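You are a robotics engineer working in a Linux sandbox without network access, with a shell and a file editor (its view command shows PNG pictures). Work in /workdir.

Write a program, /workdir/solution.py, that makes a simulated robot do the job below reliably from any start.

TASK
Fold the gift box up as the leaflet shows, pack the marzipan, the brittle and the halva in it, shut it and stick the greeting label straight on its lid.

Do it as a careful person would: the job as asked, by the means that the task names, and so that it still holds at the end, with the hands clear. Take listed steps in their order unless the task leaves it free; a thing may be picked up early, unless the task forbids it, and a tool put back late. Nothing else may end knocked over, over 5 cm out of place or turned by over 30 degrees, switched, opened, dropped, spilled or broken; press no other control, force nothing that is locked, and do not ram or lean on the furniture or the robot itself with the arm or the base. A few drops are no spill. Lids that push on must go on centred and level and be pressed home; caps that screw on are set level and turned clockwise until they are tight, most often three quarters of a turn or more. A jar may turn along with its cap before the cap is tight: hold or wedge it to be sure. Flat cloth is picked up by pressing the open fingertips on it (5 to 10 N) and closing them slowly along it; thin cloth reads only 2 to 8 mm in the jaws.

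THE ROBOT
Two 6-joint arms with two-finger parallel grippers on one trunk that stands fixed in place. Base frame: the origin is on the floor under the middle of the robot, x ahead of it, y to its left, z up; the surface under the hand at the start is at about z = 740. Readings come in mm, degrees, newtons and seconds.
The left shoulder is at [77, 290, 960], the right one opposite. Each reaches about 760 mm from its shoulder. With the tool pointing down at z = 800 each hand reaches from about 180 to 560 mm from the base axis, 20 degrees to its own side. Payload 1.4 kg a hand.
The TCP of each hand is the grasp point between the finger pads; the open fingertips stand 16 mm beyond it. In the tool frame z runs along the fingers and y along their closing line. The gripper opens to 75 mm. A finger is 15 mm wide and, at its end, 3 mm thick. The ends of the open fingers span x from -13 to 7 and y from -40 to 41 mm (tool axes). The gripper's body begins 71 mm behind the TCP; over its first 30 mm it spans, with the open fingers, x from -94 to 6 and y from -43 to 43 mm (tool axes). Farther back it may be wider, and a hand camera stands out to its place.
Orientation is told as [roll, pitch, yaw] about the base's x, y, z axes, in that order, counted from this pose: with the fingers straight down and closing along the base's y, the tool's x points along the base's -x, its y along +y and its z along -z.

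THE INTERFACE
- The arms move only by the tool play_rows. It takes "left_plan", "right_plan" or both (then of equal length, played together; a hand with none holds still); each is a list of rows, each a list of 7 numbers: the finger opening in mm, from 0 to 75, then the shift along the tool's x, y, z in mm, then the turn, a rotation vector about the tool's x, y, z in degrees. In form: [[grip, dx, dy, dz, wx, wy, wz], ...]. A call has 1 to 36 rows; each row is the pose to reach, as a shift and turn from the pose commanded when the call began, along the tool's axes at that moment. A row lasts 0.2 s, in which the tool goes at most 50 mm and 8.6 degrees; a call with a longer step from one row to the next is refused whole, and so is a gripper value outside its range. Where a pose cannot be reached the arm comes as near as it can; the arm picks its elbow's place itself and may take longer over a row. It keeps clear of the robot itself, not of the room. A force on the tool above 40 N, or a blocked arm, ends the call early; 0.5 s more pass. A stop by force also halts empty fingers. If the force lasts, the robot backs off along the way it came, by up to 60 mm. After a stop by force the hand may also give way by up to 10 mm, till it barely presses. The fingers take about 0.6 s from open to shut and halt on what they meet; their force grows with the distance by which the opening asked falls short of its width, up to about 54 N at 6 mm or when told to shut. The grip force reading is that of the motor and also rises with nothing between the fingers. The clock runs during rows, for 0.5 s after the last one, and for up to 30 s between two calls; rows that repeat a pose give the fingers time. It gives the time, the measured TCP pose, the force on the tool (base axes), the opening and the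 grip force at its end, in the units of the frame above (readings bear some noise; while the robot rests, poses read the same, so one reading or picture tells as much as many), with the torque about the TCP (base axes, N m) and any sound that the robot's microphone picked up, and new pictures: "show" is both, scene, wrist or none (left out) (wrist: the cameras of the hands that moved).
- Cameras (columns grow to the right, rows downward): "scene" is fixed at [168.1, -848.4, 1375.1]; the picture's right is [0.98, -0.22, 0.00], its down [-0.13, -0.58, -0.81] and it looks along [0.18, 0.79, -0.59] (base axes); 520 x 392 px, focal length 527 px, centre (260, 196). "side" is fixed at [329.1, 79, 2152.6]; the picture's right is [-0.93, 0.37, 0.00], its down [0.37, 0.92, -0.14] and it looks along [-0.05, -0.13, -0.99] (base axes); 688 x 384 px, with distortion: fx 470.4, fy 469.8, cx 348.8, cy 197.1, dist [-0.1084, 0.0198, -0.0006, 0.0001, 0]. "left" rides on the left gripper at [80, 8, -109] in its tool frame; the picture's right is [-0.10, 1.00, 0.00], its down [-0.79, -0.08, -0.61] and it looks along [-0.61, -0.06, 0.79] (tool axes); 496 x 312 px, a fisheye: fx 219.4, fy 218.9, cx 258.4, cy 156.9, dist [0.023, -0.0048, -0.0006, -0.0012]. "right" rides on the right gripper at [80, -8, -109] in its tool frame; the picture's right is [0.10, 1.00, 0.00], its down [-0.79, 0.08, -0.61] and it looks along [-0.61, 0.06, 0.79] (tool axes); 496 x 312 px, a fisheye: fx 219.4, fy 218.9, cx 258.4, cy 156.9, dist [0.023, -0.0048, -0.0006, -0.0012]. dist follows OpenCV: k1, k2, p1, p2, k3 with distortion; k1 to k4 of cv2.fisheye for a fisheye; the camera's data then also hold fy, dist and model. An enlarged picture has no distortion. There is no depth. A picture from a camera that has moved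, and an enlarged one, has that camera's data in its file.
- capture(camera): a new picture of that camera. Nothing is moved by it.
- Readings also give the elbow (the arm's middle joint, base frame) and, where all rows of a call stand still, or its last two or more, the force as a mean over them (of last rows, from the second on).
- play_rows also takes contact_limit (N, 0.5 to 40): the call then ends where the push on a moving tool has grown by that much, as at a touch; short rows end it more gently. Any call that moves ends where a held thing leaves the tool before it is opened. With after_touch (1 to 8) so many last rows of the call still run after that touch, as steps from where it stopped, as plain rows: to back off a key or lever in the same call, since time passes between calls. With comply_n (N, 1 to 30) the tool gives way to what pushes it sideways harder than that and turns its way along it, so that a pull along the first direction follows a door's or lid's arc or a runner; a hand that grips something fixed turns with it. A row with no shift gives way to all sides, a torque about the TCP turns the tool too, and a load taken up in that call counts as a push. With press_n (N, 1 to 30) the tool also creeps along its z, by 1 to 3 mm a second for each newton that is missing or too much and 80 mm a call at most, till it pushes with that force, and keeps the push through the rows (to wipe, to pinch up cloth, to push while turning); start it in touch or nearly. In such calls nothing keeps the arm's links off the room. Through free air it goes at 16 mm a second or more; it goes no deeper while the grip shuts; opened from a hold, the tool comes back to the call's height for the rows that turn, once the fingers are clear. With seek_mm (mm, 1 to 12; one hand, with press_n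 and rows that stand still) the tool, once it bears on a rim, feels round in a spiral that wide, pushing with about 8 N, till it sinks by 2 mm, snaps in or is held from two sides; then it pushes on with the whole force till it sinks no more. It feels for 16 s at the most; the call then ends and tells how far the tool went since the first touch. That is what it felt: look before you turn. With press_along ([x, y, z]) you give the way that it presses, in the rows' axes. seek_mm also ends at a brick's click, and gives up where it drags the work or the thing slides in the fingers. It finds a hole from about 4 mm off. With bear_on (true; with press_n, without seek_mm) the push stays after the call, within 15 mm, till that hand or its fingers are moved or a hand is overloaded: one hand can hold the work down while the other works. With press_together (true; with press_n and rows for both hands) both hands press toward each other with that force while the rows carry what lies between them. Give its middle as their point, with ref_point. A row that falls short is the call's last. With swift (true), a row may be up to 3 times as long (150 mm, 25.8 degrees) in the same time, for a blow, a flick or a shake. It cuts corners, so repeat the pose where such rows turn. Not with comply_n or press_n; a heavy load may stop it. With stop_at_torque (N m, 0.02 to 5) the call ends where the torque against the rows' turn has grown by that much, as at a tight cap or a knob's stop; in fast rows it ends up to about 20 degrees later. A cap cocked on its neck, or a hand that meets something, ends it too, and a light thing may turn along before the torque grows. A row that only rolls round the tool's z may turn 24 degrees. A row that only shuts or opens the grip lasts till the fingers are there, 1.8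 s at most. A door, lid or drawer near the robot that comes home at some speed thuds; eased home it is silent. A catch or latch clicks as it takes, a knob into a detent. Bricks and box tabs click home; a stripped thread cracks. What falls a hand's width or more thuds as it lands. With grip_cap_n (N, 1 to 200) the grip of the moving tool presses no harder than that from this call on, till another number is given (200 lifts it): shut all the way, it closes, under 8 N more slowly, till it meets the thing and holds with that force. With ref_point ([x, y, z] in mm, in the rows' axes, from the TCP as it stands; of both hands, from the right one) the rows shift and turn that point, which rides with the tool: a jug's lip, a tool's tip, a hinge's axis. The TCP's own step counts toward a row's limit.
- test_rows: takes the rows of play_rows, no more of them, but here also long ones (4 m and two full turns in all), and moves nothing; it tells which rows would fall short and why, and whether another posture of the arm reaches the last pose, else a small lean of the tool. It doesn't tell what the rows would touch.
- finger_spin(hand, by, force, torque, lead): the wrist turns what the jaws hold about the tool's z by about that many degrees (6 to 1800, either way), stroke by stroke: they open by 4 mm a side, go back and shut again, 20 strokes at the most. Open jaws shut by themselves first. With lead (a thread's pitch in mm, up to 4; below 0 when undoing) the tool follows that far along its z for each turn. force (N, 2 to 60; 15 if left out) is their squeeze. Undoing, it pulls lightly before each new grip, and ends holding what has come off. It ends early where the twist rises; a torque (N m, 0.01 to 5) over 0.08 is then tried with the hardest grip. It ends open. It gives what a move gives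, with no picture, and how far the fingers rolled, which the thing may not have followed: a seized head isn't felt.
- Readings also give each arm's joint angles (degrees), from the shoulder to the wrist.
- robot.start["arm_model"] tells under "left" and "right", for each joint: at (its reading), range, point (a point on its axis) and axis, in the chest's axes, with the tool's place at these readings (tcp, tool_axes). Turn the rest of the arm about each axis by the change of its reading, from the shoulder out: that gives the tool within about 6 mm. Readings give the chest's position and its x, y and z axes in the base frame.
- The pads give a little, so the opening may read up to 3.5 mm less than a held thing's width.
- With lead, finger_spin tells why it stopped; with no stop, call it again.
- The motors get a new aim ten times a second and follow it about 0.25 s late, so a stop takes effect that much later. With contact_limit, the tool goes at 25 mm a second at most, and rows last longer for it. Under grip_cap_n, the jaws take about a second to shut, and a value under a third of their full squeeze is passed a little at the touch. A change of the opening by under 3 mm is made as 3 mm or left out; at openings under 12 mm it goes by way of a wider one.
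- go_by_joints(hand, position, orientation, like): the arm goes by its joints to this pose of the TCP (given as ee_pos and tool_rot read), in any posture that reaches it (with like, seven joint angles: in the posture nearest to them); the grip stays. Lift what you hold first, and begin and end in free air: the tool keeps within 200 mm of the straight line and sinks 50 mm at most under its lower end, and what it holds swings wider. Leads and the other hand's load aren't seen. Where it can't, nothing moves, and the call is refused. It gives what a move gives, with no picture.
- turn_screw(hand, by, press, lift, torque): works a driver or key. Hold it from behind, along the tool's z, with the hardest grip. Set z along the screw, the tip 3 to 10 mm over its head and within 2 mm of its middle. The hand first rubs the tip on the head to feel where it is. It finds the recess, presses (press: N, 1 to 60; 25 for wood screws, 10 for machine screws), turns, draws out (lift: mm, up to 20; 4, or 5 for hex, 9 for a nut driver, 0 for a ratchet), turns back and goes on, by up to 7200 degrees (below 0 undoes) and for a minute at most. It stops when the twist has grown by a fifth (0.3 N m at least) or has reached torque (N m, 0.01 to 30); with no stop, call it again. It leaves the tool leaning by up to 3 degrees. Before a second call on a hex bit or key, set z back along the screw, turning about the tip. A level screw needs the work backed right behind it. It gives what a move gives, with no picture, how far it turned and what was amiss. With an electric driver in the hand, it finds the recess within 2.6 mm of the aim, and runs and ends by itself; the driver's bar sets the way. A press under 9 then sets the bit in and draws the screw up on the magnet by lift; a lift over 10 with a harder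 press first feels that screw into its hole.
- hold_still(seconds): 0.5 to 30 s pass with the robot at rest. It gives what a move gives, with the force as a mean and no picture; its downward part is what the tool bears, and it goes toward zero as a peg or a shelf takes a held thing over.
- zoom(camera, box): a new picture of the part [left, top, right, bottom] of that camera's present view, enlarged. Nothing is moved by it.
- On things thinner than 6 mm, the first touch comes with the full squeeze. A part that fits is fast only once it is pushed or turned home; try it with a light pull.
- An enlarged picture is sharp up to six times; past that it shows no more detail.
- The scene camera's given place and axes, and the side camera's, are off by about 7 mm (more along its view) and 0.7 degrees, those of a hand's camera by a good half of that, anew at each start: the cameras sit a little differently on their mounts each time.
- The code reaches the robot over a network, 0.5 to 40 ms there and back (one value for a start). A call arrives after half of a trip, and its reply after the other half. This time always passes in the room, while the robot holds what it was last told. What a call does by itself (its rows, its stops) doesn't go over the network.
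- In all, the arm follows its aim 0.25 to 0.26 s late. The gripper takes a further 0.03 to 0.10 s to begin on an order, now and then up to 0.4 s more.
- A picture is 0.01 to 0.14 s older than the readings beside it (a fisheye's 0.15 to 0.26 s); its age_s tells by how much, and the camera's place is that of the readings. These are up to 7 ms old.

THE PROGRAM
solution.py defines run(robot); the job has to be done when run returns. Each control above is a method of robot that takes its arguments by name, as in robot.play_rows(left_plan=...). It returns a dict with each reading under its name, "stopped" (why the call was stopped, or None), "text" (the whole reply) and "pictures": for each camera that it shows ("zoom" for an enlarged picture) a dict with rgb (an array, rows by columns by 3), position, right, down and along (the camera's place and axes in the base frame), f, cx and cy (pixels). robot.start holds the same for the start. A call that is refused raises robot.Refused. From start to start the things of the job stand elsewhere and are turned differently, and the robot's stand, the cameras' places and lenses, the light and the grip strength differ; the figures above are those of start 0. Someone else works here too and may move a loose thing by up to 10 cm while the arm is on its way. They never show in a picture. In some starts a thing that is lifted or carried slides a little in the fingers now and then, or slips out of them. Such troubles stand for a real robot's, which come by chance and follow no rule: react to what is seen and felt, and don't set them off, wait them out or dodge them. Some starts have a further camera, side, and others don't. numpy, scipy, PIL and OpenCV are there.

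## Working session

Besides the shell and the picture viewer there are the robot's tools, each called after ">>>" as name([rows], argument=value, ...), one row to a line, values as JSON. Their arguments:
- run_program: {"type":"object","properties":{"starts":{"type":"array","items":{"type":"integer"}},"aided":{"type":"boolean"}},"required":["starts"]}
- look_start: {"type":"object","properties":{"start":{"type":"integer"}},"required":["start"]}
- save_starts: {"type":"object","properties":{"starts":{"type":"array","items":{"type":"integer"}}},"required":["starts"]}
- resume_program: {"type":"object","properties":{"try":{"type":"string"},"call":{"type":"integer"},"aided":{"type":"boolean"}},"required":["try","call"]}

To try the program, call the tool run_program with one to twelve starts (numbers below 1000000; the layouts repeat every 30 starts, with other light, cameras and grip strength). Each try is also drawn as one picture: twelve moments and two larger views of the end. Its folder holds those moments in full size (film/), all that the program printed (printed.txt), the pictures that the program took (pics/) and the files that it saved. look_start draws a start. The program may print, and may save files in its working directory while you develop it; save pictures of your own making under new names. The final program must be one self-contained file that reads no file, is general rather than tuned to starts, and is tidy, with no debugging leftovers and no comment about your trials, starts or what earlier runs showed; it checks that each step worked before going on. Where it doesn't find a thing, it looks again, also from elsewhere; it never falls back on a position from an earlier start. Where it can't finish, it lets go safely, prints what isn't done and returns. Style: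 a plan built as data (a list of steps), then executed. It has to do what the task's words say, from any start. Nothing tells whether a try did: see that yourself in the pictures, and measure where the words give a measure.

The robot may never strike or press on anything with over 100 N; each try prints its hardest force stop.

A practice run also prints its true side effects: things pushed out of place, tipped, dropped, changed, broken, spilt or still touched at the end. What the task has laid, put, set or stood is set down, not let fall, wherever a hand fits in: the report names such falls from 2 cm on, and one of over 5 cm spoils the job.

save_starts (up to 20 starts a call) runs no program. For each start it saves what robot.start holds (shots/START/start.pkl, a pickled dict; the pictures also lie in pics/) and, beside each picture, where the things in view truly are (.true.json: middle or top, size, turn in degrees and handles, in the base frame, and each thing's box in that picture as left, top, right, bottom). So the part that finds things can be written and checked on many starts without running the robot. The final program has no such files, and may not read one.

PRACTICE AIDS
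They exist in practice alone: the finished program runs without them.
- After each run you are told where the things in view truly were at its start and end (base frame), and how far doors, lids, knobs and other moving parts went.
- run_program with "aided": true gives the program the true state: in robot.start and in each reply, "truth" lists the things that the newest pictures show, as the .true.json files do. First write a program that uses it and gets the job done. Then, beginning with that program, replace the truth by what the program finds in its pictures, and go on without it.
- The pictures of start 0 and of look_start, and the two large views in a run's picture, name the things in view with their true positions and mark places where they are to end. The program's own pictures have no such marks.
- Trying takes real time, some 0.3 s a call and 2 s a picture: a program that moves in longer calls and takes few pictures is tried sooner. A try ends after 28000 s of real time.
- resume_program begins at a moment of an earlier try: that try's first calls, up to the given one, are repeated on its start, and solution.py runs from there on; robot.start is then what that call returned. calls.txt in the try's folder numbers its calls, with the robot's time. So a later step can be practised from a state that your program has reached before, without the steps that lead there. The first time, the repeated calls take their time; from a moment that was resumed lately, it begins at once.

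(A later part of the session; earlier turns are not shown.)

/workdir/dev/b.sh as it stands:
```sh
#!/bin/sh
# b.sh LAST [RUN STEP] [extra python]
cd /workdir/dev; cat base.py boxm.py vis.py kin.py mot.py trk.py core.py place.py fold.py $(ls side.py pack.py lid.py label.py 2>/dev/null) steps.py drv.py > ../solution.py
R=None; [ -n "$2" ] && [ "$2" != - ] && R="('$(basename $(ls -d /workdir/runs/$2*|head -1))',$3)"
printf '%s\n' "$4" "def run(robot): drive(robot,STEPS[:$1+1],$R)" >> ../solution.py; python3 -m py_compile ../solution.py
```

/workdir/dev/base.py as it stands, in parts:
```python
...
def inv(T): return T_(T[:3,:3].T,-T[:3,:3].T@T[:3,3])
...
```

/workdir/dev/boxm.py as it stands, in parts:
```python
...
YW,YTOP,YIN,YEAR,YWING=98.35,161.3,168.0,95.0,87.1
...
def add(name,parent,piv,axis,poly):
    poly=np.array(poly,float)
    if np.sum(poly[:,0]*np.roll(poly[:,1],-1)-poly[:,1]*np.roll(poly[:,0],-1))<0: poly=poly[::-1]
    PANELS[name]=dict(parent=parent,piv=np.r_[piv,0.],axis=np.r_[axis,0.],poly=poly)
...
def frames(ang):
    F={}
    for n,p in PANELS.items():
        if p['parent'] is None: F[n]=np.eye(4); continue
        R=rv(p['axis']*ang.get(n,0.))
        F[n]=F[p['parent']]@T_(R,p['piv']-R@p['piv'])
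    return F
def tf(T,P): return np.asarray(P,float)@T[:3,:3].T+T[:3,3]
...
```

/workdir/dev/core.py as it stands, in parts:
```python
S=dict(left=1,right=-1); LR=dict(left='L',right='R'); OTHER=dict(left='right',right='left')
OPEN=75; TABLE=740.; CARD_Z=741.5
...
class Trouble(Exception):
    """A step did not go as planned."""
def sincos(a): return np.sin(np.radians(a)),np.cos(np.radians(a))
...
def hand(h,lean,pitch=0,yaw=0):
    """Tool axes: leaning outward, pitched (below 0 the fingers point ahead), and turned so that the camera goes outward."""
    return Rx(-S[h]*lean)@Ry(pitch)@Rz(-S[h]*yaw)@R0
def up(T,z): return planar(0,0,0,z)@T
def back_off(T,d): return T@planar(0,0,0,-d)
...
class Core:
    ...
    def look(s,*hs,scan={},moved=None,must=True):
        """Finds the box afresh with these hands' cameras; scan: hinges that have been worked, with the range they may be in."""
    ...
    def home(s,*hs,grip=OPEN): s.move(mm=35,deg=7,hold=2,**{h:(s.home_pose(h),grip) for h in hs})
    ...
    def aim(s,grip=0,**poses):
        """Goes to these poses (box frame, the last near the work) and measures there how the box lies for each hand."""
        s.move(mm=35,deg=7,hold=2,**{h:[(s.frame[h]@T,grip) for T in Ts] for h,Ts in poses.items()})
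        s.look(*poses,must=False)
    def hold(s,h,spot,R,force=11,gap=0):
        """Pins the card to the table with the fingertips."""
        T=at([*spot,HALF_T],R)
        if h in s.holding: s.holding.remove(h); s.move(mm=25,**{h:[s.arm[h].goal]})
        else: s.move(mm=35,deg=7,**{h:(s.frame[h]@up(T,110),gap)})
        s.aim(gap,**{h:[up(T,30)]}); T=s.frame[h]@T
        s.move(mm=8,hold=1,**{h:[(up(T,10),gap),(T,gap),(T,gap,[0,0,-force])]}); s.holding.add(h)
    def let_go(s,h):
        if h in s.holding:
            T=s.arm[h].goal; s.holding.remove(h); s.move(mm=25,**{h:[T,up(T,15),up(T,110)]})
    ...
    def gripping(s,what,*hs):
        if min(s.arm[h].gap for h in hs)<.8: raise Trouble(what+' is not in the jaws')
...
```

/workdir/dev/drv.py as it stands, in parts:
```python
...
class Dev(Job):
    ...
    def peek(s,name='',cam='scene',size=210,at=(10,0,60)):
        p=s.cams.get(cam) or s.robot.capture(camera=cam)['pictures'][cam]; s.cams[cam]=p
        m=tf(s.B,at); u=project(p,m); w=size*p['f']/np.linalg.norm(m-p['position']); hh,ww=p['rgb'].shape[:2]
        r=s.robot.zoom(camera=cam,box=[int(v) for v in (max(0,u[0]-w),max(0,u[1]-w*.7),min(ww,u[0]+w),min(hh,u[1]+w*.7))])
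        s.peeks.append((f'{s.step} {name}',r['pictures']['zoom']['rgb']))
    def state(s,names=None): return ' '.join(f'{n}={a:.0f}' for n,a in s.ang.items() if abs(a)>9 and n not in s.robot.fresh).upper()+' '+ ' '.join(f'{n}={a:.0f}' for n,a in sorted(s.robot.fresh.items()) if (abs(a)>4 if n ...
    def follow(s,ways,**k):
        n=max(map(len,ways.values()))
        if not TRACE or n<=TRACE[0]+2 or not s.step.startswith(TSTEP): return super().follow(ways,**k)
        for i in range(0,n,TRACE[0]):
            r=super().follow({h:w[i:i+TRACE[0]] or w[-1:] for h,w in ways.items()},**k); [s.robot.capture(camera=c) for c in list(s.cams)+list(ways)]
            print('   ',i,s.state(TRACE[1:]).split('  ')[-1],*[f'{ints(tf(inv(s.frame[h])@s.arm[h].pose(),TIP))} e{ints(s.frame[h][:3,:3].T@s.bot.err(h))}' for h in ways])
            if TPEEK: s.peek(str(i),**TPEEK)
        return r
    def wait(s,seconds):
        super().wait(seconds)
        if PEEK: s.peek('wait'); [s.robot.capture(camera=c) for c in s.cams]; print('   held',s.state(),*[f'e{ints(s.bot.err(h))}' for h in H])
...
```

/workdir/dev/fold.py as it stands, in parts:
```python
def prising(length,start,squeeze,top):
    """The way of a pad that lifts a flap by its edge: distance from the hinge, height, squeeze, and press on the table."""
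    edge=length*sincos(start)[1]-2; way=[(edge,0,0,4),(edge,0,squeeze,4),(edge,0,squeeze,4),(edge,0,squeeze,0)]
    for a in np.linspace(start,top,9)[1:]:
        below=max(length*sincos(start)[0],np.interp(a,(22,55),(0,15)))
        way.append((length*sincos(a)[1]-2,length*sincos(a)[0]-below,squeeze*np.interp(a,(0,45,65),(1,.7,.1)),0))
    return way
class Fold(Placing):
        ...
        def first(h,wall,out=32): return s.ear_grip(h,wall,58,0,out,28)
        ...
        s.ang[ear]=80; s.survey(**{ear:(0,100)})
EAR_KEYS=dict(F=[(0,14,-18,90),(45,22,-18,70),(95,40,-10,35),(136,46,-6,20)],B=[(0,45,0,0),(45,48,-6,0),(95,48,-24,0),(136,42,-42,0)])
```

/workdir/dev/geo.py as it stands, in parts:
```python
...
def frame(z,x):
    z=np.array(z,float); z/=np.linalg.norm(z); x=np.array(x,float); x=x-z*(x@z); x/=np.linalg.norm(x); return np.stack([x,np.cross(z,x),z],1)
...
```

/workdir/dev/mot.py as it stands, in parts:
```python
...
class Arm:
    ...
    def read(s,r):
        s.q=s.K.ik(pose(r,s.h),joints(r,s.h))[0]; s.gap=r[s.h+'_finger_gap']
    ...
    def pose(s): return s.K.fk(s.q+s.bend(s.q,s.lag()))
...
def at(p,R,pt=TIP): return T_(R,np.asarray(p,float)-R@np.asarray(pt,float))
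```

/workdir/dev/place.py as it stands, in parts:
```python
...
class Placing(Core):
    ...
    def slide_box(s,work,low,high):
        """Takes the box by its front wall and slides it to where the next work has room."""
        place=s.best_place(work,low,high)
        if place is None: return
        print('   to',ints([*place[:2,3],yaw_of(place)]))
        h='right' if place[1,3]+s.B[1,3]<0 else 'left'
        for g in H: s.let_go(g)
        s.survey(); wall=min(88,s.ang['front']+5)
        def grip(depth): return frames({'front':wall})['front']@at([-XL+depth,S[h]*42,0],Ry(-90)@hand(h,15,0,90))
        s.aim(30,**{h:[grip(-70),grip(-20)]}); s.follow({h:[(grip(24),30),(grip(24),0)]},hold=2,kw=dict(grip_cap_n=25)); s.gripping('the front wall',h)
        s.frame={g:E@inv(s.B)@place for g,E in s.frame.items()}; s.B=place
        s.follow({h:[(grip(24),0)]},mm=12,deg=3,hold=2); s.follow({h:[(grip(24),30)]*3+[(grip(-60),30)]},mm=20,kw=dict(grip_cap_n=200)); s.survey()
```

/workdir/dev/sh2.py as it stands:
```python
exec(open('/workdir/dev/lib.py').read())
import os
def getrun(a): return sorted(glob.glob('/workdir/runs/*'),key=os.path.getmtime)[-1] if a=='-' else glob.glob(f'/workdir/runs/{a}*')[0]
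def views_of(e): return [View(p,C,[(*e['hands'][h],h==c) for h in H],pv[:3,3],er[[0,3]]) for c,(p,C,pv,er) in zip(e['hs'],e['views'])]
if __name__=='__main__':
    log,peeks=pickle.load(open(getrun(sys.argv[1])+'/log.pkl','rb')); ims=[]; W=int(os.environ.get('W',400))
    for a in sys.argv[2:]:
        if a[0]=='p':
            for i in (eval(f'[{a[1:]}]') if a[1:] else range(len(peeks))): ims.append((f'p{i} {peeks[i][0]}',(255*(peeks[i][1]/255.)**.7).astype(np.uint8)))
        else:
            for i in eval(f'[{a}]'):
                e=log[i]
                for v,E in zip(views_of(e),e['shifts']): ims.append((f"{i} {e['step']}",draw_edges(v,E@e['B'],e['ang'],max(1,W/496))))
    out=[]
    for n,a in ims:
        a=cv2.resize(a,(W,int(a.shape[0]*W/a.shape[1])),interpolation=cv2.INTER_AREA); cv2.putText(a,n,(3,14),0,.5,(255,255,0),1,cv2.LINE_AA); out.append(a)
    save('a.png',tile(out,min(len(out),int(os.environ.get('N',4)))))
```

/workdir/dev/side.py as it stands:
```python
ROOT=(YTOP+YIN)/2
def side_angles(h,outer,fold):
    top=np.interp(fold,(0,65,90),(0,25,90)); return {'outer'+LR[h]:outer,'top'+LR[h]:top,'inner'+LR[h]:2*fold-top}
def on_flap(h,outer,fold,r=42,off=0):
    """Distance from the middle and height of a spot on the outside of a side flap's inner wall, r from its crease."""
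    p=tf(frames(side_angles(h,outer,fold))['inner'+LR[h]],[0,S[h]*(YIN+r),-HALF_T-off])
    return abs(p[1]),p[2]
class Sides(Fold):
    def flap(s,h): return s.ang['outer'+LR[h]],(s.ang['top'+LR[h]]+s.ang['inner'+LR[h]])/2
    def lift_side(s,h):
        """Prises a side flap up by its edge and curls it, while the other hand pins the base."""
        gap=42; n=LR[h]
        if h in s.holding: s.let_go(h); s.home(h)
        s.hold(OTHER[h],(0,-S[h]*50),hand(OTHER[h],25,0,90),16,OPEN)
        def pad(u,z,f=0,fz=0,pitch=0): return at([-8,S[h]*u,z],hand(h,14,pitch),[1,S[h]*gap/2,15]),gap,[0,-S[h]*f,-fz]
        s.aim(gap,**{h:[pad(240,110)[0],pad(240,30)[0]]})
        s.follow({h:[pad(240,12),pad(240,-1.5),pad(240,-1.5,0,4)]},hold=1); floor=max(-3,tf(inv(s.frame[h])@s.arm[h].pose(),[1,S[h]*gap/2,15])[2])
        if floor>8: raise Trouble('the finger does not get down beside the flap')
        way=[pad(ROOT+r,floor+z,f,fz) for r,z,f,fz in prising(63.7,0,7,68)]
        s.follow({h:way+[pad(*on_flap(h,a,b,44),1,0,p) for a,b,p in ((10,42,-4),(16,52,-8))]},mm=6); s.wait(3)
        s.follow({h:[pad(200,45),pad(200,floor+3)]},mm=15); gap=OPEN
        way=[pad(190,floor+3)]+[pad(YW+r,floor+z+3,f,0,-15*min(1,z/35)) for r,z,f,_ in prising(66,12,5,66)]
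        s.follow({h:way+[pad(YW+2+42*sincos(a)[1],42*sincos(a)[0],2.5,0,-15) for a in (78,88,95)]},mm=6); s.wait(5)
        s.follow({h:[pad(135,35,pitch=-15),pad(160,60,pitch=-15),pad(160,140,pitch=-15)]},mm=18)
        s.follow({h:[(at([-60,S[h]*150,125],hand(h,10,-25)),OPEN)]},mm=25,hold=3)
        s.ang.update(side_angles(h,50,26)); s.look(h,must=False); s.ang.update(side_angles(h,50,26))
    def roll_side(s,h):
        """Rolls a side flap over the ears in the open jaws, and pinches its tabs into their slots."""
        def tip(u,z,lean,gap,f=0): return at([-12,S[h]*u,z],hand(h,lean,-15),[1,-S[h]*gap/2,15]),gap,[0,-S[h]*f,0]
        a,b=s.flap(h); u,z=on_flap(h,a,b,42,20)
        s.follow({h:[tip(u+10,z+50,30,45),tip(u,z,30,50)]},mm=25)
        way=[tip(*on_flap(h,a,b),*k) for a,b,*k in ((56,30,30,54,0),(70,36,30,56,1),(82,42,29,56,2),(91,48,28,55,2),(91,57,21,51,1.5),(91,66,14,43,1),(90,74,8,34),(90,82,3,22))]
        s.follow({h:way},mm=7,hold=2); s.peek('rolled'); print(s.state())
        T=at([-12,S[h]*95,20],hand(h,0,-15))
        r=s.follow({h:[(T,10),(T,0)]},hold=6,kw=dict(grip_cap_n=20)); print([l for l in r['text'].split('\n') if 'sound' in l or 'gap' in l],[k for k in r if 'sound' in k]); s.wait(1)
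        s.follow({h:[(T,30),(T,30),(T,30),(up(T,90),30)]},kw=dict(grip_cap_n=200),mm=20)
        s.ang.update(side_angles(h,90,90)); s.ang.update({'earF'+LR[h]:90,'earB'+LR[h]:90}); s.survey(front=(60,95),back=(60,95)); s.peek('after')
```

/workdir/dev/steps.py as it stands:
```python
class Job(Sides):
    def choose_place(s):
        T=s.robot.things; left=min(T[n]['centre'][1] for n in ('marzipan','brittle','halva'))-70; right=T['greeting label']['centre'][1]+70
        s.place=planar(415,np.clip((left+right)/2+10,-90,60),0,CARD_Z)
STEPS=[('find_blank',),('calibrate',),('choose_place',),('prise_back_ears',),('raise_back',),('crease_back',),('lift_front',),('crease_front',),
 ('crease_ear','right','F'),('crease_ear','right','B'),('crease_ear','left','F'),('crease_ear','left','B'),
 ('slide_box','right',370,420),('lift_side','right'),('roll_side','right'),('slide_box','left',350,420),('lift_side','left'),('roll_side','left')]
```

>>> resume_program(try="056_start7", call=166, aided=true)

```text
start 7: the program ran to its end; ended at 408 s after 52 calls; force stops 0; side effects: eid box is still touched; picture: runs/058_start7/film.png
truly, at the start (base frame, mm): gift box middle [317.0, -31.0, 741.0], turned -97.0 degrees; marzipan middle [570.0, 432.0, 757.0], turned 165.0 degrees; gift box inside top [321.0, -31.0, 743.0], turned -97.0 degrees; brittle middle [555.0, 351.0, 756.0], turned 169.0 degrees; halva middle [539.0, 271.0, 757.0], turned 173.0 degrees; greeting label middle [469.0, -362.0, 815.0], turned -106.0 degrees; gift box front wall middle [225.0, -19.0, 741.0], turned to 0.0 degrees (shut 90.0, open 0.0); gift box right front ear middle [211.0, -140.0, 741.0], turned to -0.0 degrees (shut 90.0, open 0.0); gift box right outer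 wall middle [301.0, -160.0, 741.0], turned to 0.0 degrees (shut 90.0, open 0.0); gift box right wall top middle [296.0, -194.0, 741.0], turned to 0.0 degrees (shut 90.0, open 0.0); gift box back wall middle [410.0, -43.0, 741.0], turned to -0.0 degrees (shut 90.0, open 0.0); gift box right back ear middle [393.0, -164.0, 741.0], turned to 0.0 degrees (shut 90.0, open 0.0); gift box left front ear middle [242.0, 102.0, 741.0], turned to -0.0 degrees (shut 90.0, open 0.0); gift box right inner wall middle [292.0, -228.0, 741.0], turned to 0.0 degrees (shut 90.0, open 0.0); gift box left outer wall middle [334.0, 98.0, 741.0], turned to 0.0 degrees (shut 90.0, open 0.0); gift box left wall top middle [339.0, 133.0, 741.0], turned to 0.0 degrees (shut 90.0, open 0.0)
truly, at the end (base frame, mm): gift box middle [366.0, 11.0, 741.0], turned -89.0 degrees; marzipan middle [570.0, 432.0, 757.0], turned 165.0 degrees; gift box inside top [370.0, 11.0, 743.0], turned -89.0 degrees; brittle middle [555.0, 351.0, 756.0], turned 169.0 degrees; halva middle [539.0, 271.0, 757.0], turned 173.0 degrees; greeting label middle [469.0, -362.0, 815.0], turned -106.0 degrees; gift box left front ear middle [317.0, 110.0, 779.0], turned to 78.1 degrees (shut 90.0, open 0.0); gift box left back ear middle [412.0, 113.0, 780.0], turned to 76.2 degrees (shut 90.0, open 0.0); gift box left outer wall middle [363.0, 141.0, 742.0], turned to 0.1 degrees (shut 90.0, open 0.0); gift box front wall middle [293.0, 9.0, 771.0], turned to 69.3 degrees (shut 90.0, open 0.0); gift box back wall middle [439.0, 12.0, 771.0], turned to 67.3 degrees (shut 90.0, open 0.0); gift box left wall top middle [362.0, 176.0, 742.0], turned to 0.6 degrees (shut 90.0, open 0.0); gift box right inner wall middle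 [368.0, -98.0, 820.0], turned to 51.9 degrees (shut 90.0, open 0.0); gift box left inner wall middle [361.0, 210.0, 742.0], turned to 0.4 degrees (shut 90.0, open 0.0); gift box right wall top middle [368.0, -122.0, 798.0], turned to 33.2 degrees (shut 90.0, open 0.0); gift box left lid wing middle [473.0, 123.0, 856.0], turned to 0.0 degrees (shut 90.0, open 0.0)
truly, parts that move: gift box front wall turns from 90 (shut) to 0 (open) degrees: 0 at the start, 0 to 81.6 on the way, 69.3 at the end; gift box right front ear turns from 90 (shut) to 0 (open) degrees: -0 at the start, -0 to 129.3 on the way, 77.9 at the end; gift box right outer wall turns from 90 (shut) to 0 (open) degrees: 0 at the start, 0 to 98.8 on the way, 56.9 at the end; gift box right wall top turns from 90 (shut) to 0 (open) degrees: 0 at the start, 0 to 85.7 on the way, 33.2 at the end; gift box back wall turns from 90 (shut) to 0 (open) degrees: -0 at the start, -0 to 71.7 on the way, 67.3 at the end; gift box right back ear turns from 90 (shut) to 0 (open) degrees: 0 at the start, 0 to 123 on the way, 77.4 at the end; gift box left front ear turns from 90 (shut) to 0 (open) degrees: -0 at the start, -0 to 78.1 on the way, 78.1 at the end; gift box right inner wall turns from 90 (shut) to 0 (open) degrees: 0 at the start, 0 to 92.6 on the way, 51.9 at the end
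  look#0 l 284 0.90 d8,-8,-0
  look#1 r 319 0.92 d8,-6,-1
   held  back=68 earBL=76 earBR=77 earFL=78 earFR=78 front=82 innerR=14 outerR=8 topR=86 e-5,7,-1 e-2,-4,-2
   held  back=68 earBL=76 earBR=88 earFL=78 earFR=88 front=75 innerR=4 outerR=86 topR=45 e-4,7,-1 e2,-3,0
  look#2 r 426 0.74 d7,-5,-1 innerR=40(5) topR=9(46)
13 lift_side right @ 187 365,11,1,0 EARBR=76 back=68 earBL=76 earFL=78 earFR=78 front=75 innerR=5 outerR=47 topR=46
    0  back=68 earBR=83 earFR=84 front=75 innerR=6 outerR=74 topR=58 -15,-111,78 e-3,2,-0
    2  back=72 earBR=123 earFR=128 front=73 innerR=19 outerR=99 topR=54 -13,-70,61 e-2,7,9
    4  back=71 earBR=121 earFR=126 front=72 innerR=55 outerR=99 topR=37 -11,-71,57 e0,12,22
    6  back=70 earBR=115 earFR=118 front=70 innerR=92 outerR=98 topR=6 -10,-75,62 e1,15,38
 back=70 earBL=76 earBR=115 earFL=78 earFR=118 front=70 innerR=93 outerR=98 topR=6
['left_finger_gap: 74.8', 'right_finger_gap: 28.4'] []
   held  back=69 earBL=76 earBR=115 earFL=78 earFR=116 front=70 innerR=90 outerR=98 topR=10 e-4,7,-1 e1,19,39
  look#3 r 248 0.58 d3,-3,3 innerR=90(52) topR=90(33)
TROUBLE 14roll_side the box is not to be made out
```

```bash
cd /workdir; W=400 N=4 python3 dev/sh2.py - 2 p1,2,3,4,5,6,8
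```

```text
(no output)
```

View /workdir/v/a.png

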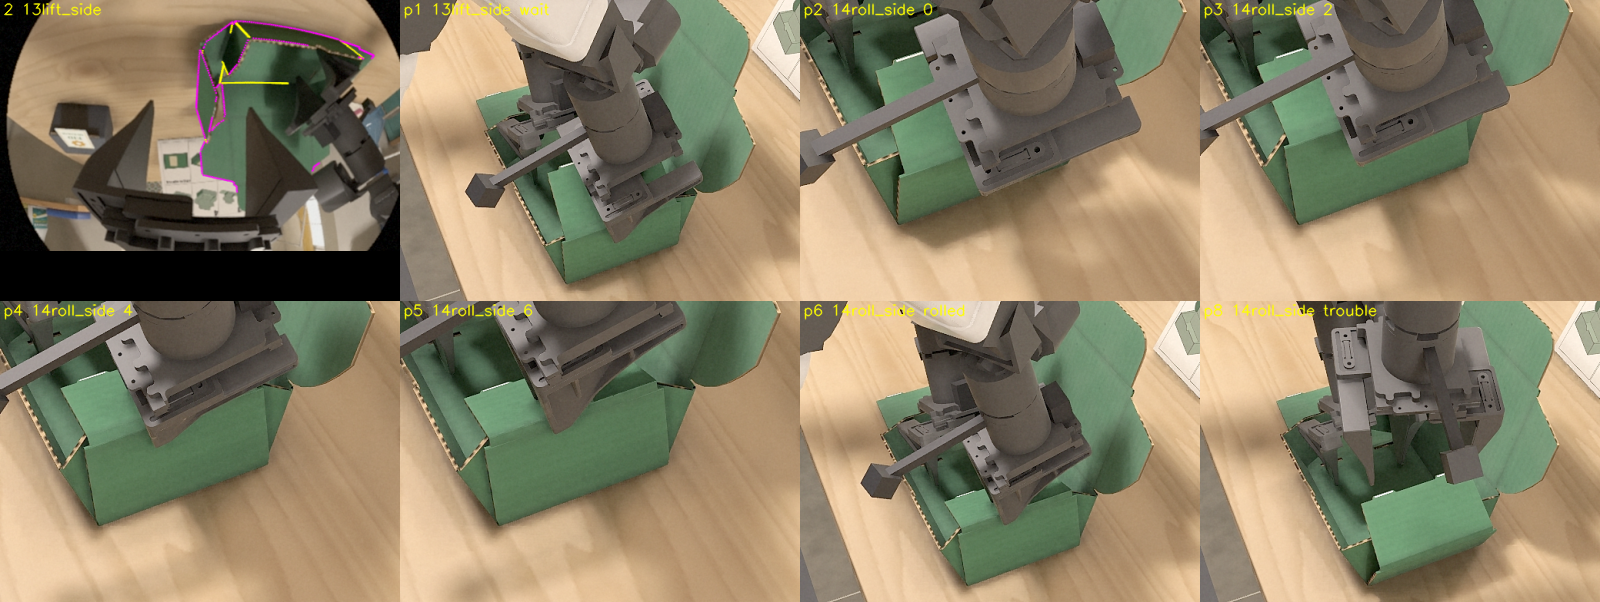

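```bash
cd /workdir; python3 - <<'E'
s=open('/workdir/dev/side.py').read()
i=s.index("        s.follow({h:[tip(u+10,z+50"); j=s.index("        T=at([-12,S[h]*95")
s=s[:i]+'''        s.follow({h:[tip(u+10,z+50,30,45),tip(u,z,30,50)]},mm=25)
        def cradle(a,b,lean,down=0):
            u,z=on_flap(h,a,b); si,co=sincos(lean); wall=np.array([sincos(a)[0],-sincos(a)[1]])
            gap=(4-(np.array([u-YW,z])@wall))/(np.array([co,-si])@wall); T,gap,_=tip(u,z,lean,min(gap,OPEN))
            return T,gap,[0,0,-down]
        way=[cradle(*k) for k in ((56,30,30),(70,36,28),(80,43,26),(83,50,23,1),(84,57,19,2),(85,64,14,2),(86,71,9,2),(87,78,5,2),(88,84,2,2))]; print([round(w[1]) for w in way])
        s.follow({h:way},mm=7,hold=2); s.peek('rolled'); print(s.state())
'''+s[j:]
open('/workdir/dev/side.py','w').write(s)
E
dev/b.sh 14 058 13 "TSTEP='14'; TRACE=(2,'outerR','topR','innerR','earFR','earBR','front','back'); TPEEK=dict(cam='scene',size=130,at=(0,-110,40))"
```

```text
(no output)
```

>>> resume_program(try="058_start7", call=187, aided=true)

```text
start 7: the program ran to its end; ended at 409 s after 36 calls; force stops 0; side effects: eid box is still touched; picture: runs/059_start7/film.png
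truly, at the start (base frame, mm): gift box middle [317.0, -31.0, 741.0], turned -97.0 degrees; marzipan middle [570.0, 432.0, 757.0], turned 165.0 degrees; gift box inside top [321.0, -31.0, 743.0], turned -97.0 degrees; brittle middle [555.0, 351.0, 756.0], turned 169.0 degrees; halva middle [539.0, 271.0, 757.0], turned 173.0 degrees; greeting label middle [469.0, -362.0, 815.0], turned -106.0 degrees; gift box front wall middle [225.0, -19.0, 741.0], turned to 0.0 degrees (shut 90.0, open 0.0); gift box right front ear middle [211.0, -140.0, 741.0], turned to -0.0 degrees (shut 90.0, open 0.0); gift box right outer wall middle [301.0, -160.0, 741.0], turned to 0.0 degrees (shut 90.0, open 0.0); gift box right wall top middle [296.0, -194.0, 741.0], turned to 0.0 degrees (shut 90.0, open 0.0); gift box back wall middle [410.0, -43.0, 741.0], turned to -0.0 degrees (shut 90.0, open 0.0); gift box right back ear middle [393.0, -164.0, 741.0], turned to 0.0 degrees (shut 90.0, open 0.0); gift box left front ear middle [242.0, 102.0, 741.0], turned to -0.0 degrees (shut 90.0, open 0.0); gift box right inner wall middle [292.0, -228.0, 741.0], turned to 0.0 degrees (shut 90.0, open 0.0); gift box left outer wall middle [334.0, 98.0, 741.0], turned to 0.0 degrees (shut 90.0, open 0.0); gift box left wall top middle [339.0, 133.0, 741.0], turned to 0.0 degrees (shut 90.0, open 0.0)
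truly, at the end (base frame, mm): gift box middle [366.0, 11.0, 741.0], turned -89.0 degrees; marzipan middle [570.0, 432.0, 757.0], turned 165.0 degrees; gift box inside top [370.0, 11.0, 743.0], turned -89.0 degrees; brittle middle [555.0, 351.0, 756.0], turned 169.0 degrees; halva middle [539.0, 271.0, 757.0], turned 173.0 degrees; greeting label middle [469.0, -362.0, 815.0], turned -106.0 degrees; gift box left front ear middle [319.0, 110.0, 778.0], turned to 78.1 degrees (shut 90.0, open 0.0); gift box left back ear middle [412.0, 113.0, 780.0], turned to 76.2 degrees (shut 90.0, open 0.0); gift box left outer wall middle [363.0, 141.0, 742.0], turned to 0.1 degrees (shut 90.0, open 0.0); gift box front wall middle [295.0, 9.0, 771.0], turned to 72.6 degrees (shut 90.0, open 0.0); gift box back wall middle [439.0, 12.0, 771.0], turned to 67.7 degrees (shut 90.0, open 0.0); gift box left wall top middle [362.0, 176.0, 742.0], turned to 0.6 degrees (shut 90.0, open 0.0); gift box right inner wall middle [368.0, -95.0, 820.0], turned to 46.5 degrees (shut 90.0, open 0.0); gift box left inner wall middle [361.0, 210.0, 742.0], turned to 0.4 degrees (shut 90.0, open 0.0); gift box right wall top middle [368.0, -121.0, 798.0], turned to 40.0 degrees (shut 90.0, open 0.0); gift box left lid wing middle [472.0, 123.0, 856.0], turned to 0.0 degrees (shut 90.0, open 0.0)
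truly, parts that move: gift box front wall turns from 90 (shut) to 0 (open) degrees: 0 at the start, 0 to 81.6 on the way, 72.6 at the end; gift box right front ear turns from 90 (shut) to 0 (open) degrees: -0 at the start, -0 to 133.9 on the way, 78.5 at the end; gift box right outer wall turns from 90 (shut) to 0 (open) degrees: 0 at the start, 0 to 99.4 on the way, 57.5 at the end; gift box right wall top turns from 90 (shut) to 0 (open) degrees: 0 at the start, 0 to 85.7 on the way, 40 at the end; gift box back wall turns from 90 (shut) to 0 (open) degrees: -0 at the start, -0 to 73.1 on the way, 67.7 at the end; gift box right back ear turns from 90 (shut) to 0 (open) degrees: 0 at the start, 0 to 128.1 on the way, 77.4 at the end; gift box left front ear turns from 90 (shut) to 0 (open) degrees: -0 at the start, -0 to 78.1 on the way, 78.1 at the end; gift box right inner wall turns from 90 (shut) to 0 (open) degrees: 0 at the start, 0 to 84.8 on the way, 46.5 at the end
[41, 46, 50, 50, 47, 41, 35, 28, 21]
    0  back=68 earBR=81 earFR=83 front=75 innerR=6 outerR=71 topR=62 -13,-109,80 e-2,-1,-1
    2  back=70 earBR=117 earFR=108 front=76 innerR=15 outerR=93 topR=63 -13,-78,64 e-1,7,6
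    4  back=73 earBR=128 earFR=134 front=74 innerR=34 outerR=98 topR=52 -12,-71,60 e-1,14,19
    6  back=72 earBR=125 earFR=131 front=73 innerR=65 outerR=99 topR=30 -12,-74,61 e0,16,33
    8  back=71 earBR=122 earFR=128 front=72 innerR=85 outerR=99 topR=13 -13,-76,58 e-1,17,35
 back=71 earBL=76 earBR=122 earFL=78 earFR=127 front=72 innerR=85 outerR=99 topR=13
['left_finger_gap: 74.8', 'right_finger_gap: 27.5'] []
   held  back=71 earBL=76 earBR=123 earFL=78 earFR=129 front=72 innerR=82 outerR=99 topR=16 e-4,7,-1 e-1,20,39
  look#0 r 255 0.61 d3,-3,3 innerR=90(46) topR=90(40)
TROUBLE 14roll_side the box is not to be made out
```

```bash
cd /workdir; python3 - <<'E'
s=open('/workdir/dev/side.py').read()
i=s.index("        a,b=s.flap(h); u,z=on_flap")
s=s[:i]+'''        def cradle(a,b,lean,down=0):
            u,z=on_flap(h,a,b); si,co=sincos(lean); wall=np.array([sincos(a)[0],-sincos(a)[1]])
            gap=(4-(np.array([u-YW,z])@wall))/(np.array([co,-si])@wall); T,gap,_=tip(u,z,lean,min(gap,OPEN))
            return T,gap,[0,S[h]*down*.5,-down]
        a,b=s.flap(h); u,z=on_flap(h,a,b,42,15); first=[k for k in ((56,30,30),(68,36,26)) if k[0]+2*k[1]>a+2*b]
        s.follow({h:[tip(u+10,z+50,22,45),tip(u,z,22,45)]},mm=25)
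        way=[cradle(*k) for k in first+[(70,46,20),(77,52,17,1),(80,58,14,2),(82,64,11,2),(84,71,8,2),(86,78,5,2),(88,84,2,2)]]
        s.follow({h:way},mm=7,hold=2)
        T=at([-12,S[h]*95,20],hand(h,0,-15))
        r=s.follow({h:[(T,10),(T,0)]},hold=6,kw=dict(grip_cap_n=20)); print([l for l in r['text'].split('\\n') if 'sound' in l or h+'_finger_gap' in l],[k for k in r if 'sound' in k]); s.wait(3)
        s.follow({h:[(T,30),(T,30),(T,30),(up(T,90),30)]},kw=dict(grip_cap_n=200),mm=20)
        s.follow({h:[(at([-60,S[h]*150,125],hand(h,10,-25)),OPEN)]},mm=25,hold=3)
        s.ang.update(side_angles(h,57,43)); s.look(h,must=False); s.ang.update(side_angles(h,57,43)); s.peek('after')
'''
open('/workdir/dev/side.py','w').write(s)
s=open('/workdir/dev/steps.py').read()
s=s.replace("('roll_side','right'),","('roll_side','right'),('roll_side','right'),")
open('/workdir/dev/steps.py','w').write(s)
E
dev/b.sh 15 058 13 "TSTEP='15'; TRACE=(2,'outerR','topR','innerR','earFR','earBR','front','back'); TPEEK=dict(cam='scene',size=130,at=(0,-110,40))"
```

```text
(no output)
```

>>> resume_program(try="058_start7", call=187, aided=true)

```text
start 7: the program ran to its end; ended at 428 s after 41 calls; force stops 0; side effects: eid box is still touched; picture: runs/060_start7/film.png
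truly, at the start (base frame, mm): gift box middle [317.0, -31.0, 741.0], turned -97.0 degrees; marzipan middle [570.0, 432.0, 757.0], turned 165.0 degrees; gift box inside top [321.0, -31.0, 743.0], turned -97.0 degrees; brittle middle [555.0, 351.0, 756.0], turned 169.0 degrees; halva middle [539.0, 271.0, 757.0], turned 173.0 degrees; greeting label middle [469.0, -362.0, 815.0], turned -106.0 degrees; gift box front wall middle [225.0, -19.0, 741.0], turned to 0.0 degrees (shut 90.0, open 0.0); gift box right front ear middle [211.0, -140.0, 741.0], turned to -0.0 degrees (shut 90.0, open 0.0); gift box right outer wall middle [301.0, -160.0, 741.0], turned to 0.0 degrees (shut 90.0, open 0.0); gift box right wall top middle [296.0, -194.0, 741.0], turned to 0.0 degrees (shut 90.0, open 0.0); gift box back wall middle [410.0, -43.0, 741.0], turned to -0.0 degrees (shut 90.0, open 0.0); gift box right back ear middle [393.0, -164.0, 741.0], turned to 0.0 degrees (shut 90.0, open 0.0); gift box left front ear middle [242.0, 102.0, 741.0], turned to -0.0 degrees (shut 90.0, open 0.0); gift box right inner wall middle [292.0, -228.0, 741.0], turned to 0.0 degrees (shut 90.0, open 0.0); gift box left outer wall middle [334.0, 98.0, 741.0], turned to 0.0 degrees (shut 90.0, open 0.0); gift box left wall top middle [339.0, 133.0, 741.0], turned to 0.0 degrees (shut 90.0, open 0.0)
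truly, at the end (base frame, mm): gift box middle [366.0, 11.0, 741.0], turned -89.0 degrees; marzipan middle [570.0, 432.0, 757.0], turned 165.0 degrees; gift box inside top [370.0, 11.0, 743.0], turned -89.0 degrees; brittle middle [555.0, 351.0, 756.0], turned 169.0 degrees; halva middle [539.0, 271.0, 757.0], turned 173.0 degrees; greeting label middle [469.0, -362.0, 815.0], turned -106.0 degrees; gift box left front ear middle [317.0, 110.0, 779.0], turned to 78.1 degrees (shut 90.0, open 0.0); gift box left back ear middle [406.0, 113.0, 777.0], turned to 76.1 degrees (shut 90.0, open 0.0); gift box left outer wall middle [363.0, 141.0, 742.0], turned to 0.1 degrees (shut 90.0, open 0.0); gift box front wall middle [294.0, 9.0, 771.0], turned to 70.2 degrees (shut 90.0, open 0.0); gift box back wall middle [435.0, 12.0, 772.0], turned to 76.3 degrees (shut 90.0, open 0.0); gift box right inner wall middle [369.0, -103.0, 825.0], turned to 52.8 degrees (shut 90.0, open 0.0); gift box right wall top middle [369.0, -122.0, 798.0], turned to 20.7 degrees (shut 90.0, open 0.0); gift box left wall top middle [362.0, 176.0, 742.0], turned to 0.6 degrees (shut 90.0, open 0.0); gift box right front ear middle [322.0, -89.0, 779.0], turned to 80.9 degrees (shut 90.0, open 0.0); gift box right outer wall middle [369.0, -105.0, 768.0], turned to 57.3 degrees (shut 90.0, open 0.0)
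truly, parts that move: gift box front wall turns from 90 (shut) to 0 (open) degrees: 0 at the start, 0 to 74.7 on the way, 70.2 at the end; gift box right front ear turns from 90 (shut) to 0 (open) degrees: -0 at the start, -0 to 136.7 on the way, 80.9 at the end; gift box right outer wall turns from 90 (shut) to 0 (open) degrees: 0 at the start, 0 to 99.6 on the way, 57.3 at the end; gift box right wall top turns from 90 (shut) to 0 (open) degrees: 0 at the start, -6.5 to 53.1 on the way, 20.7 at the end; gift box back wall turns from 90 (shut) to 0 (open) degrees: -0 at the start, -0 to 78 on the way, 76.3 at the end; gift box right back ear turns from 90 (shut) to 0 (open) degrees: 0 at the start, 0 to 140.3 on the way, 82.6 at the end; gift box left front ear turns from 90 (shut) to 0 (open) degrees: -0 at the start, -0 to 78.1 on the way, 78.1 at the end; gift box right inner wall turns from 90 (shut) to 0 (open) degrees: 0 at the start, 0 to 105.5 on the way, 52.8 at the end
['right_finger_gap: 26.4'] []
   held  back=73 earBL=76 earBR=130 earFL=78 earFR=137 front=74 innerR=73 outerR=100 topR=24 e-4,7,-1 e-2,19,39
  look#0 r 341 0.83 d7,-4,-1 innerR=71(42) topR=18(46)
14 roll_side right @ 198 366,11,1,0 EARBR=76 back=69 earBL=76 earFL=78 earFR=81 front=74 innerR=42 outerR=58 topR=46
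    0  back=69 earBR=108 earFR=86 front=74 innerR=46 outerR=80 topR=53 -15,-87,64 e-3,5,3
    2  back=76 earBR=136 earFR=101 front=74 innerR=57 outerR=93 topR=42 -14,-77,59 e-2,11,15
    4  back=78 earBR=140 earFR=118 front=73 innerR=85 outerR=98 topR=15 -14,-75,59 e-2,15,31
    6  back=76 earBR=136 earFR=115 front=72 innerR=105 outerR=98 topR=-6 -15,-77,57 e-3,16,34
['right_finger_gap: 31.9'] []
   held  back=78 earBL=76 earBR=139 earFL=78 earFR=117 front=72 innerR=93 outerR=98 topR=7 e-4,7,-1 e-3,19,37
  look#1 r 327 0.83 d7,-4,-1 innerR=64(53) topR=12(21)
15 roll_side right @ 228 366,11,1,0 EARBR=76 back=76 earBL=76 earFL=78 earFR=81 front=70 innerR=53 outerR=57 topR=21
```

```bash
cd /workdir; python3 - <<'E'
s=open('/workdir/dev/side.py').read()
i=s.index("    def lift_side")
s=s[:i]+'''    def lift_side(s,h):
        """Prises up a side flap's edge, then takes hold of it and raises the flap, while the other hand pins the base."""
        gap=40; n=LR[h]
        if h in s.holding: s.let_go(h); s.home(h)
        s.hold(OTHER[h],(-4,-S[h]*50),hand(OTHER[h],25,0,90),20,66)
        def pad(u,z,f=0,fz=0,lean=14,pitch=0,gap=gap): return at([-8,S[h]*u,z],hand(h,lean,pitch),[1,S[h]*gap/2,15]),gap,[0,-S[h]*f,-fz]
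        s.aim(gap,**{h:[pad(240,110)[0],pad(240,30)[0]]})
        s.follow({h:[pad(240,12),pad(240,-1.5),pad(240,-1.5,0,4)]},hold=1); floor=max(-3,tf(inv(s.frame[h])@s.arm[h].pose(),[1,S[h]*gap/2,15])[2])
        if floor>8: raise Trouble('the finger does not get down beside the flap')
        way=[pad(ROOT+r,floor+z,f,fz) for r,z,f,fz in prising(63.7,0,11,68)]
        s.follow({h:way+[pad(ROOT+6,42,1,0,8),pad(ROOT-8,40,1,0,0,-5,30)]},mm=6); s.wait(2)
        def grip(outer,gap=0): return pad(YW+68*sincos(outer)[1]+2+gap/4,68*sincos(outer)[0]+34,0,0,0,-10,gap)
        s.follow({h:[grip(0,14),grip(0)]},hold=2,kw=dict(grip_cap_n=20)); s.gripping('the side flap',h)
        s.follow({h:[grip(a) for a in (15,30,45,58,68)]}); s.wait(3)
        s.follow({h:[grip(55),grip(42),grip(42,36),grip(42,36),(up(grip(42,36)[0],55),36)]},mm=18,kw=dict(grip_cap_n=200))
        s.follow({h:[(at([-60,S[h]*170,135],hand(h,10,-25)),OPEN)]},mm=25,hold=3)
        s.ang.update(side_angles(h,38,22)); s.look(h,must=False); s.ang.update(side_angles(h,38,22))
    def hold_back_wall(s,h):
        """Takes this side's back ear and sets it down on the base, so that the back wall stands upright."""
        def grip(wall): return frames({'back':wall})['back']@inv(frames({'back':90})['back'])@at([20,S[h]*97,20],hand(h,0,-36))
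        s.let_go(h); first=grip(s.ang['back']); s.aim(40,**{h:[back_off(first,110),back_off(first,65)]})
        s.follow({h:[(first,40),(first,0)]},hold=2,kw=dict(grip_cap_n=25)); s.gripping('the ear',h)
        s.follow({h:[(grip(80),0),(grip(90),0),(grip(90),0,[0,0,-7])]},hold=1); s.holding.add(h); s.ang['back']=90
    def roll_side(s,h):
        """Rolls a side flap over the ears in the open jaws, and pinches its tabs into their slots."""
        def cradle(outer,fold,height,off=0):
            inner=np.array(on_flap(h,outer,fold,42,off)); reach=max(YW+4,inner[0]+40*(fold<40))-inner[0]
            gap=np.hypot(reach,inner[1]-height); lean=np.degrees(np.arctan2(inner[1]-height,reach))
            return at([-12,S[h]*inner[0],inner[1]],hand(h,lean,-15),[1,-S[h]*gap/2,15]),gap
        a,b=s.flap(h); z=on_flap(h,a,b,42,18)[1]; first=cradle(a,min(b,39),z-35,18)
        s.follow({h:[(up(first[0],50),first[1]),first]},mm=25,deg=7)
        way=[cradle(*k) for k in ((56,28,50),(72,28,46),(86,28,43),(86,40,41),(86,50,36),(86,62,30),(86,72,25),(87,82,21))]; print([round(w[1]) for w in way])
        s.follow({h:way},mm=7,hold=2)
        T=at([-12,S[h]*95,20],hand(h,0,-15))
        r=s.follow({h:[(T,10),(T,0)]},hold=6,kw=dict(grip_cap_n=20)); print([l for l in r['text'].split('\\n') if 'sound' in l or h+'_finger_gap' in l],[k for k in r if 'sound' in k]); s.wait(3)
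        s.follow({h:[(T,30),(T,30),(T,30),(up(T,90),30)]},kw=dict(grip_cap_n=200),mm=20)
        s.follow({h:[(at([-60,S[h]*150,125],hand(h,10,-25)),OPEN)]},mm=25,hold=3)
        s.ang.update(side_angles(h,90,90)); s.look(h,must=False); s.peek('after')
'''
open('/workdir/dev/side.py','w').write(s)
s=open('/workdir/dev/steps.py').read()
s=s.replace("('roll_side','right'),('roll_side','right'),","('hold_back_wall','left'),('roll_side','right'),")
open('/workdir/dev/steps.py','w').write(s)
s=open('/workdir/dev/fold.py').read()
s=s.replace("(136,46,-6,20)","(147,48,-6,20)").replace("(136,42,-42,0)","(149,42,-44,0)")
open('/workdir/dev/fold.py','w').write(s)
s=open('/workdir/dev/place.py').read()
s=s.replace("wall=min(88,s.ang['front']+5)","wall=88")
open('/workdir/dev/place.py','w').write(s)
E
dev/b.sh 15 049 7 "FIX=dict(earFR=0); TSTEP='15'; TRACE=(2,'outerR','topR','innerR','earFR','earBR','front','back'); TPEEK=dict(cam='scene',size=130,at=(0,-110,40))"
```

```text
(no output)
```

>>> resume_program(try="049_start7", call=96, aided=true)

```text
start 7: the program ran to its end; ended at 362 s after 84 calls; force stops 1, the hardest at 43 N; side effects: eid box is still touched; picture: runs/061_start7/film.png
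truly, at the start (base frame, mm): gift box middle [317.0, -31.0, 741.0], turned -97.0 degrees; marzipan middle [570.0, 432.0, 757.0], turned 165.0 degrees; gift box inside top [321.0, -31.0, 743.0], turned -97.0 degrees; brittle middle [555.0, 351.0, 756.0], turned 169.0 degrees; halva middle [539.0, 271.0, 757.0], turned 173.0 degrees; greeting label middle [469.0, -362.0, 815.0], turned -106.0 degrees; gift box front wall middle [225.0, -19.0, 741.0], turned to 0.0 degrees (shut 90.0, open 0.0); gift box right front ear middle [211.0, -140.0, 741.0], turned to -0.0 degrees (shut 90.0, open 0.0); gift box right outer wall middle [301.0, -160.0, 741.0], turned to 0.0 degrees (shut 90.0, open 0.0); gift box right wall top middle [296.0, -194.0, 741.0], turned to 0.0 degrees (shut 90.0, open 0.0); gift box back wall middle [410.0, -43.0, 741.0], turned to -0.0 degrees (shut 90.0, open 0.0); gift box right back ear middle [393.0, -164.0, 741.0], turned to 0.0 degrees (shut 90.0, open 0.0); gift box left front ear middle [242.0, 102.0, 741.0], turned to -0.0 degrees (shut 90.0, open 0.0); gift box right inner wall middle [292.0, -228.0, 741.0], turned to 0.0 degrees (shut 90.0, open 0.0); gift box left outer wall middle [334.0, 98.0, 741.0], turned to 0.0 degrees (shut 90.0, open 0.0); gift box left wall top middle [339.0, 133.0, 741.0], turned to 0.0 degrees (shut 90.0, open 0.0)
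truly, at the end (base frame, mm): gift box middle [368.0, 58.0, 741.0], turned -91.0 degrees; marzipan middle [570.0, 432.0, 757.0], turned 165.0 degrees; gift box inside top [372.0, 58.0, 743.0], turned -91.0 degrees; brittle middle [555.0, 351.0, 756.0], turned 169.0 degrees; halva middle [539.0, 271.0, 757.0], turned 173.0 degrees; greeting label middle [469.0, -362.0, 815.0], turned -106.0 degrees; gift box right inner wall middle [364.0, -141.0, 742.0], turned to 0.3 degrees (shut 90.0, open 0.0); gift box front wall middle [302.0, 59.0, 772.0], turned to 81.4 degrees (shut 90.0, open 0.0); gift box right wall top middle [365.0, -107.0, 742.0], turned to 0.1 degrees (shut 90.0, open 0.0); gift box back wall middle [441.0, 57.0, 771.0], turned to 69.3 degrees (shut 90.0, open 0.0); gift box left front ear middle [331.0, 154.0, 775.0], turned to 88.0 degrees (shut 90.0, open 0.0); gift box right outer wall middle [365.0, -72.0, 741.0], turned to 0.0 degrees (shut 90.0, open 0.0); gift box left back ear middle [416.0, 154.0, 779.0], turned to 86.2 degrees (shut 90.0, open 0.0); gift box left outer wall middle [370.0, 188.0, 742.0], turned to 0.0 degrees (shut 90.0, open 0.0); gift box right front ear middle [327.0, -40.0, 775.0], turned to 82.1 degrees (shut 90.0, open 0.0); gift box right back ear middle [413.0, -40.0, 779.0], turned to 85.4 degrees (shut 90.0, open 0.0)
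truly, parts that move: gift box front wall turns from 90 (shut) to 0 (open) degrees: 0 at the start, 0 to 87.1 on the way, 81.4 at the end; gift box right front ear turns from 90 (shut) to 0 (open) degrees: -0 at the start, -1.1 to 143.7 on the way, 82.1 at the end; gift box right outer wall turns from 90 (shut) to 0 (open) degrees: 0 at the start, 0 to 7.3 on the way, 0 at the end; gift box right wall top turns from 90 (shut) to 0 (open) degrees: 0 at the start, 0 to 8.8 on the way, 0.1 at the end; gift box back wall turns from 90 (shut) to 0 (open) degrees: -0 at the start, -0 to 76 on the way, 69.3 at the end; gift box right back ear turns from 90 (shut) to 0 (open) degrees: 0 at the start, 0 to 147.2 on the way, 85.4 at the end; gift box left front ear turns from 90 (shut) to 0 (open) degrees: -0 at the start, -1.1 to 151.4 on the way, 88 at the end; gift box right inner wall turns from 90 (shut) to 0 (open) degrees: 0 at the start, 0 to 8.4 on the way, 0.3 at the end
  look#0 l 313 0.93 d5,-8,-0
   held  back=76 earBL=14 earBR=5 earFR=144 front=79 e-4,6,-1 e1,-0,-1
  look#2 r 387 0.94 d7,-6,0
8 crease_ear right F @ 110 429,-44,5,0 EARFR=84 back=76 earBL=14 front=78
   held  back=69 earBL=14 earBR=147 earFR=86 front=78 e-4,4,-0 e1,-1,0
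9 crease_ear right B @ 124 430,-44,5,0 EARBR=86 back=69 earBL=14 earFR=82 front=78
   held  back=69 earBL=14 earBR=86 earFL=151 earFR=82 front=79 e-6,1,-3 e-3,-2,-0
  look#8 l 388 0.95 d7,-6,-0
10 crease_ear left F @ 140 430,-44,5,0 EARBL=14 back=69 earBR=86 earFL=89 earFR=82 front=78
   held  back=69 earBL=149 earBR=86 earFL=89 earFR=82 front=78 e-0,1,-2 e-2,-2,0
11 crease_ear left B @ 154 430,-44,5,0 EARBL=86 back=69 earBR=86 earFL=89 earFR=82 front=78
   to 370,10,0
  look#12 lr 1280 0.93 d8,-6,-0
SHORT right row 5 (row 5: the arm would meet the other arm; short by 18.0 mm and 0.0 degrees) [302.9 -35.1 881.8]
12 slide_box right 370 420 @ 166 367,11,1,0 BACK=70 earBL=87 earBR=86 earFL=89 earFR=82 front=82
  look#15 l 274 0.89 d7,-8,-1
  look#16 r 328 0.93 d7,-6,-1
STOP stopped in row 4 (right hand): the force on the tool passed its limit at 43 N (the readings are from after the stop); the commanded pose is now the measured one
   held  back=69 earBL=86 earBR=85 earFL=88 earFR=82 front=81 innerR=8 outerR=7 topR=9 e-3,11,1 e-6,-17,-6
TROUBLE 13lift_side the side flap is not in the jaws
```

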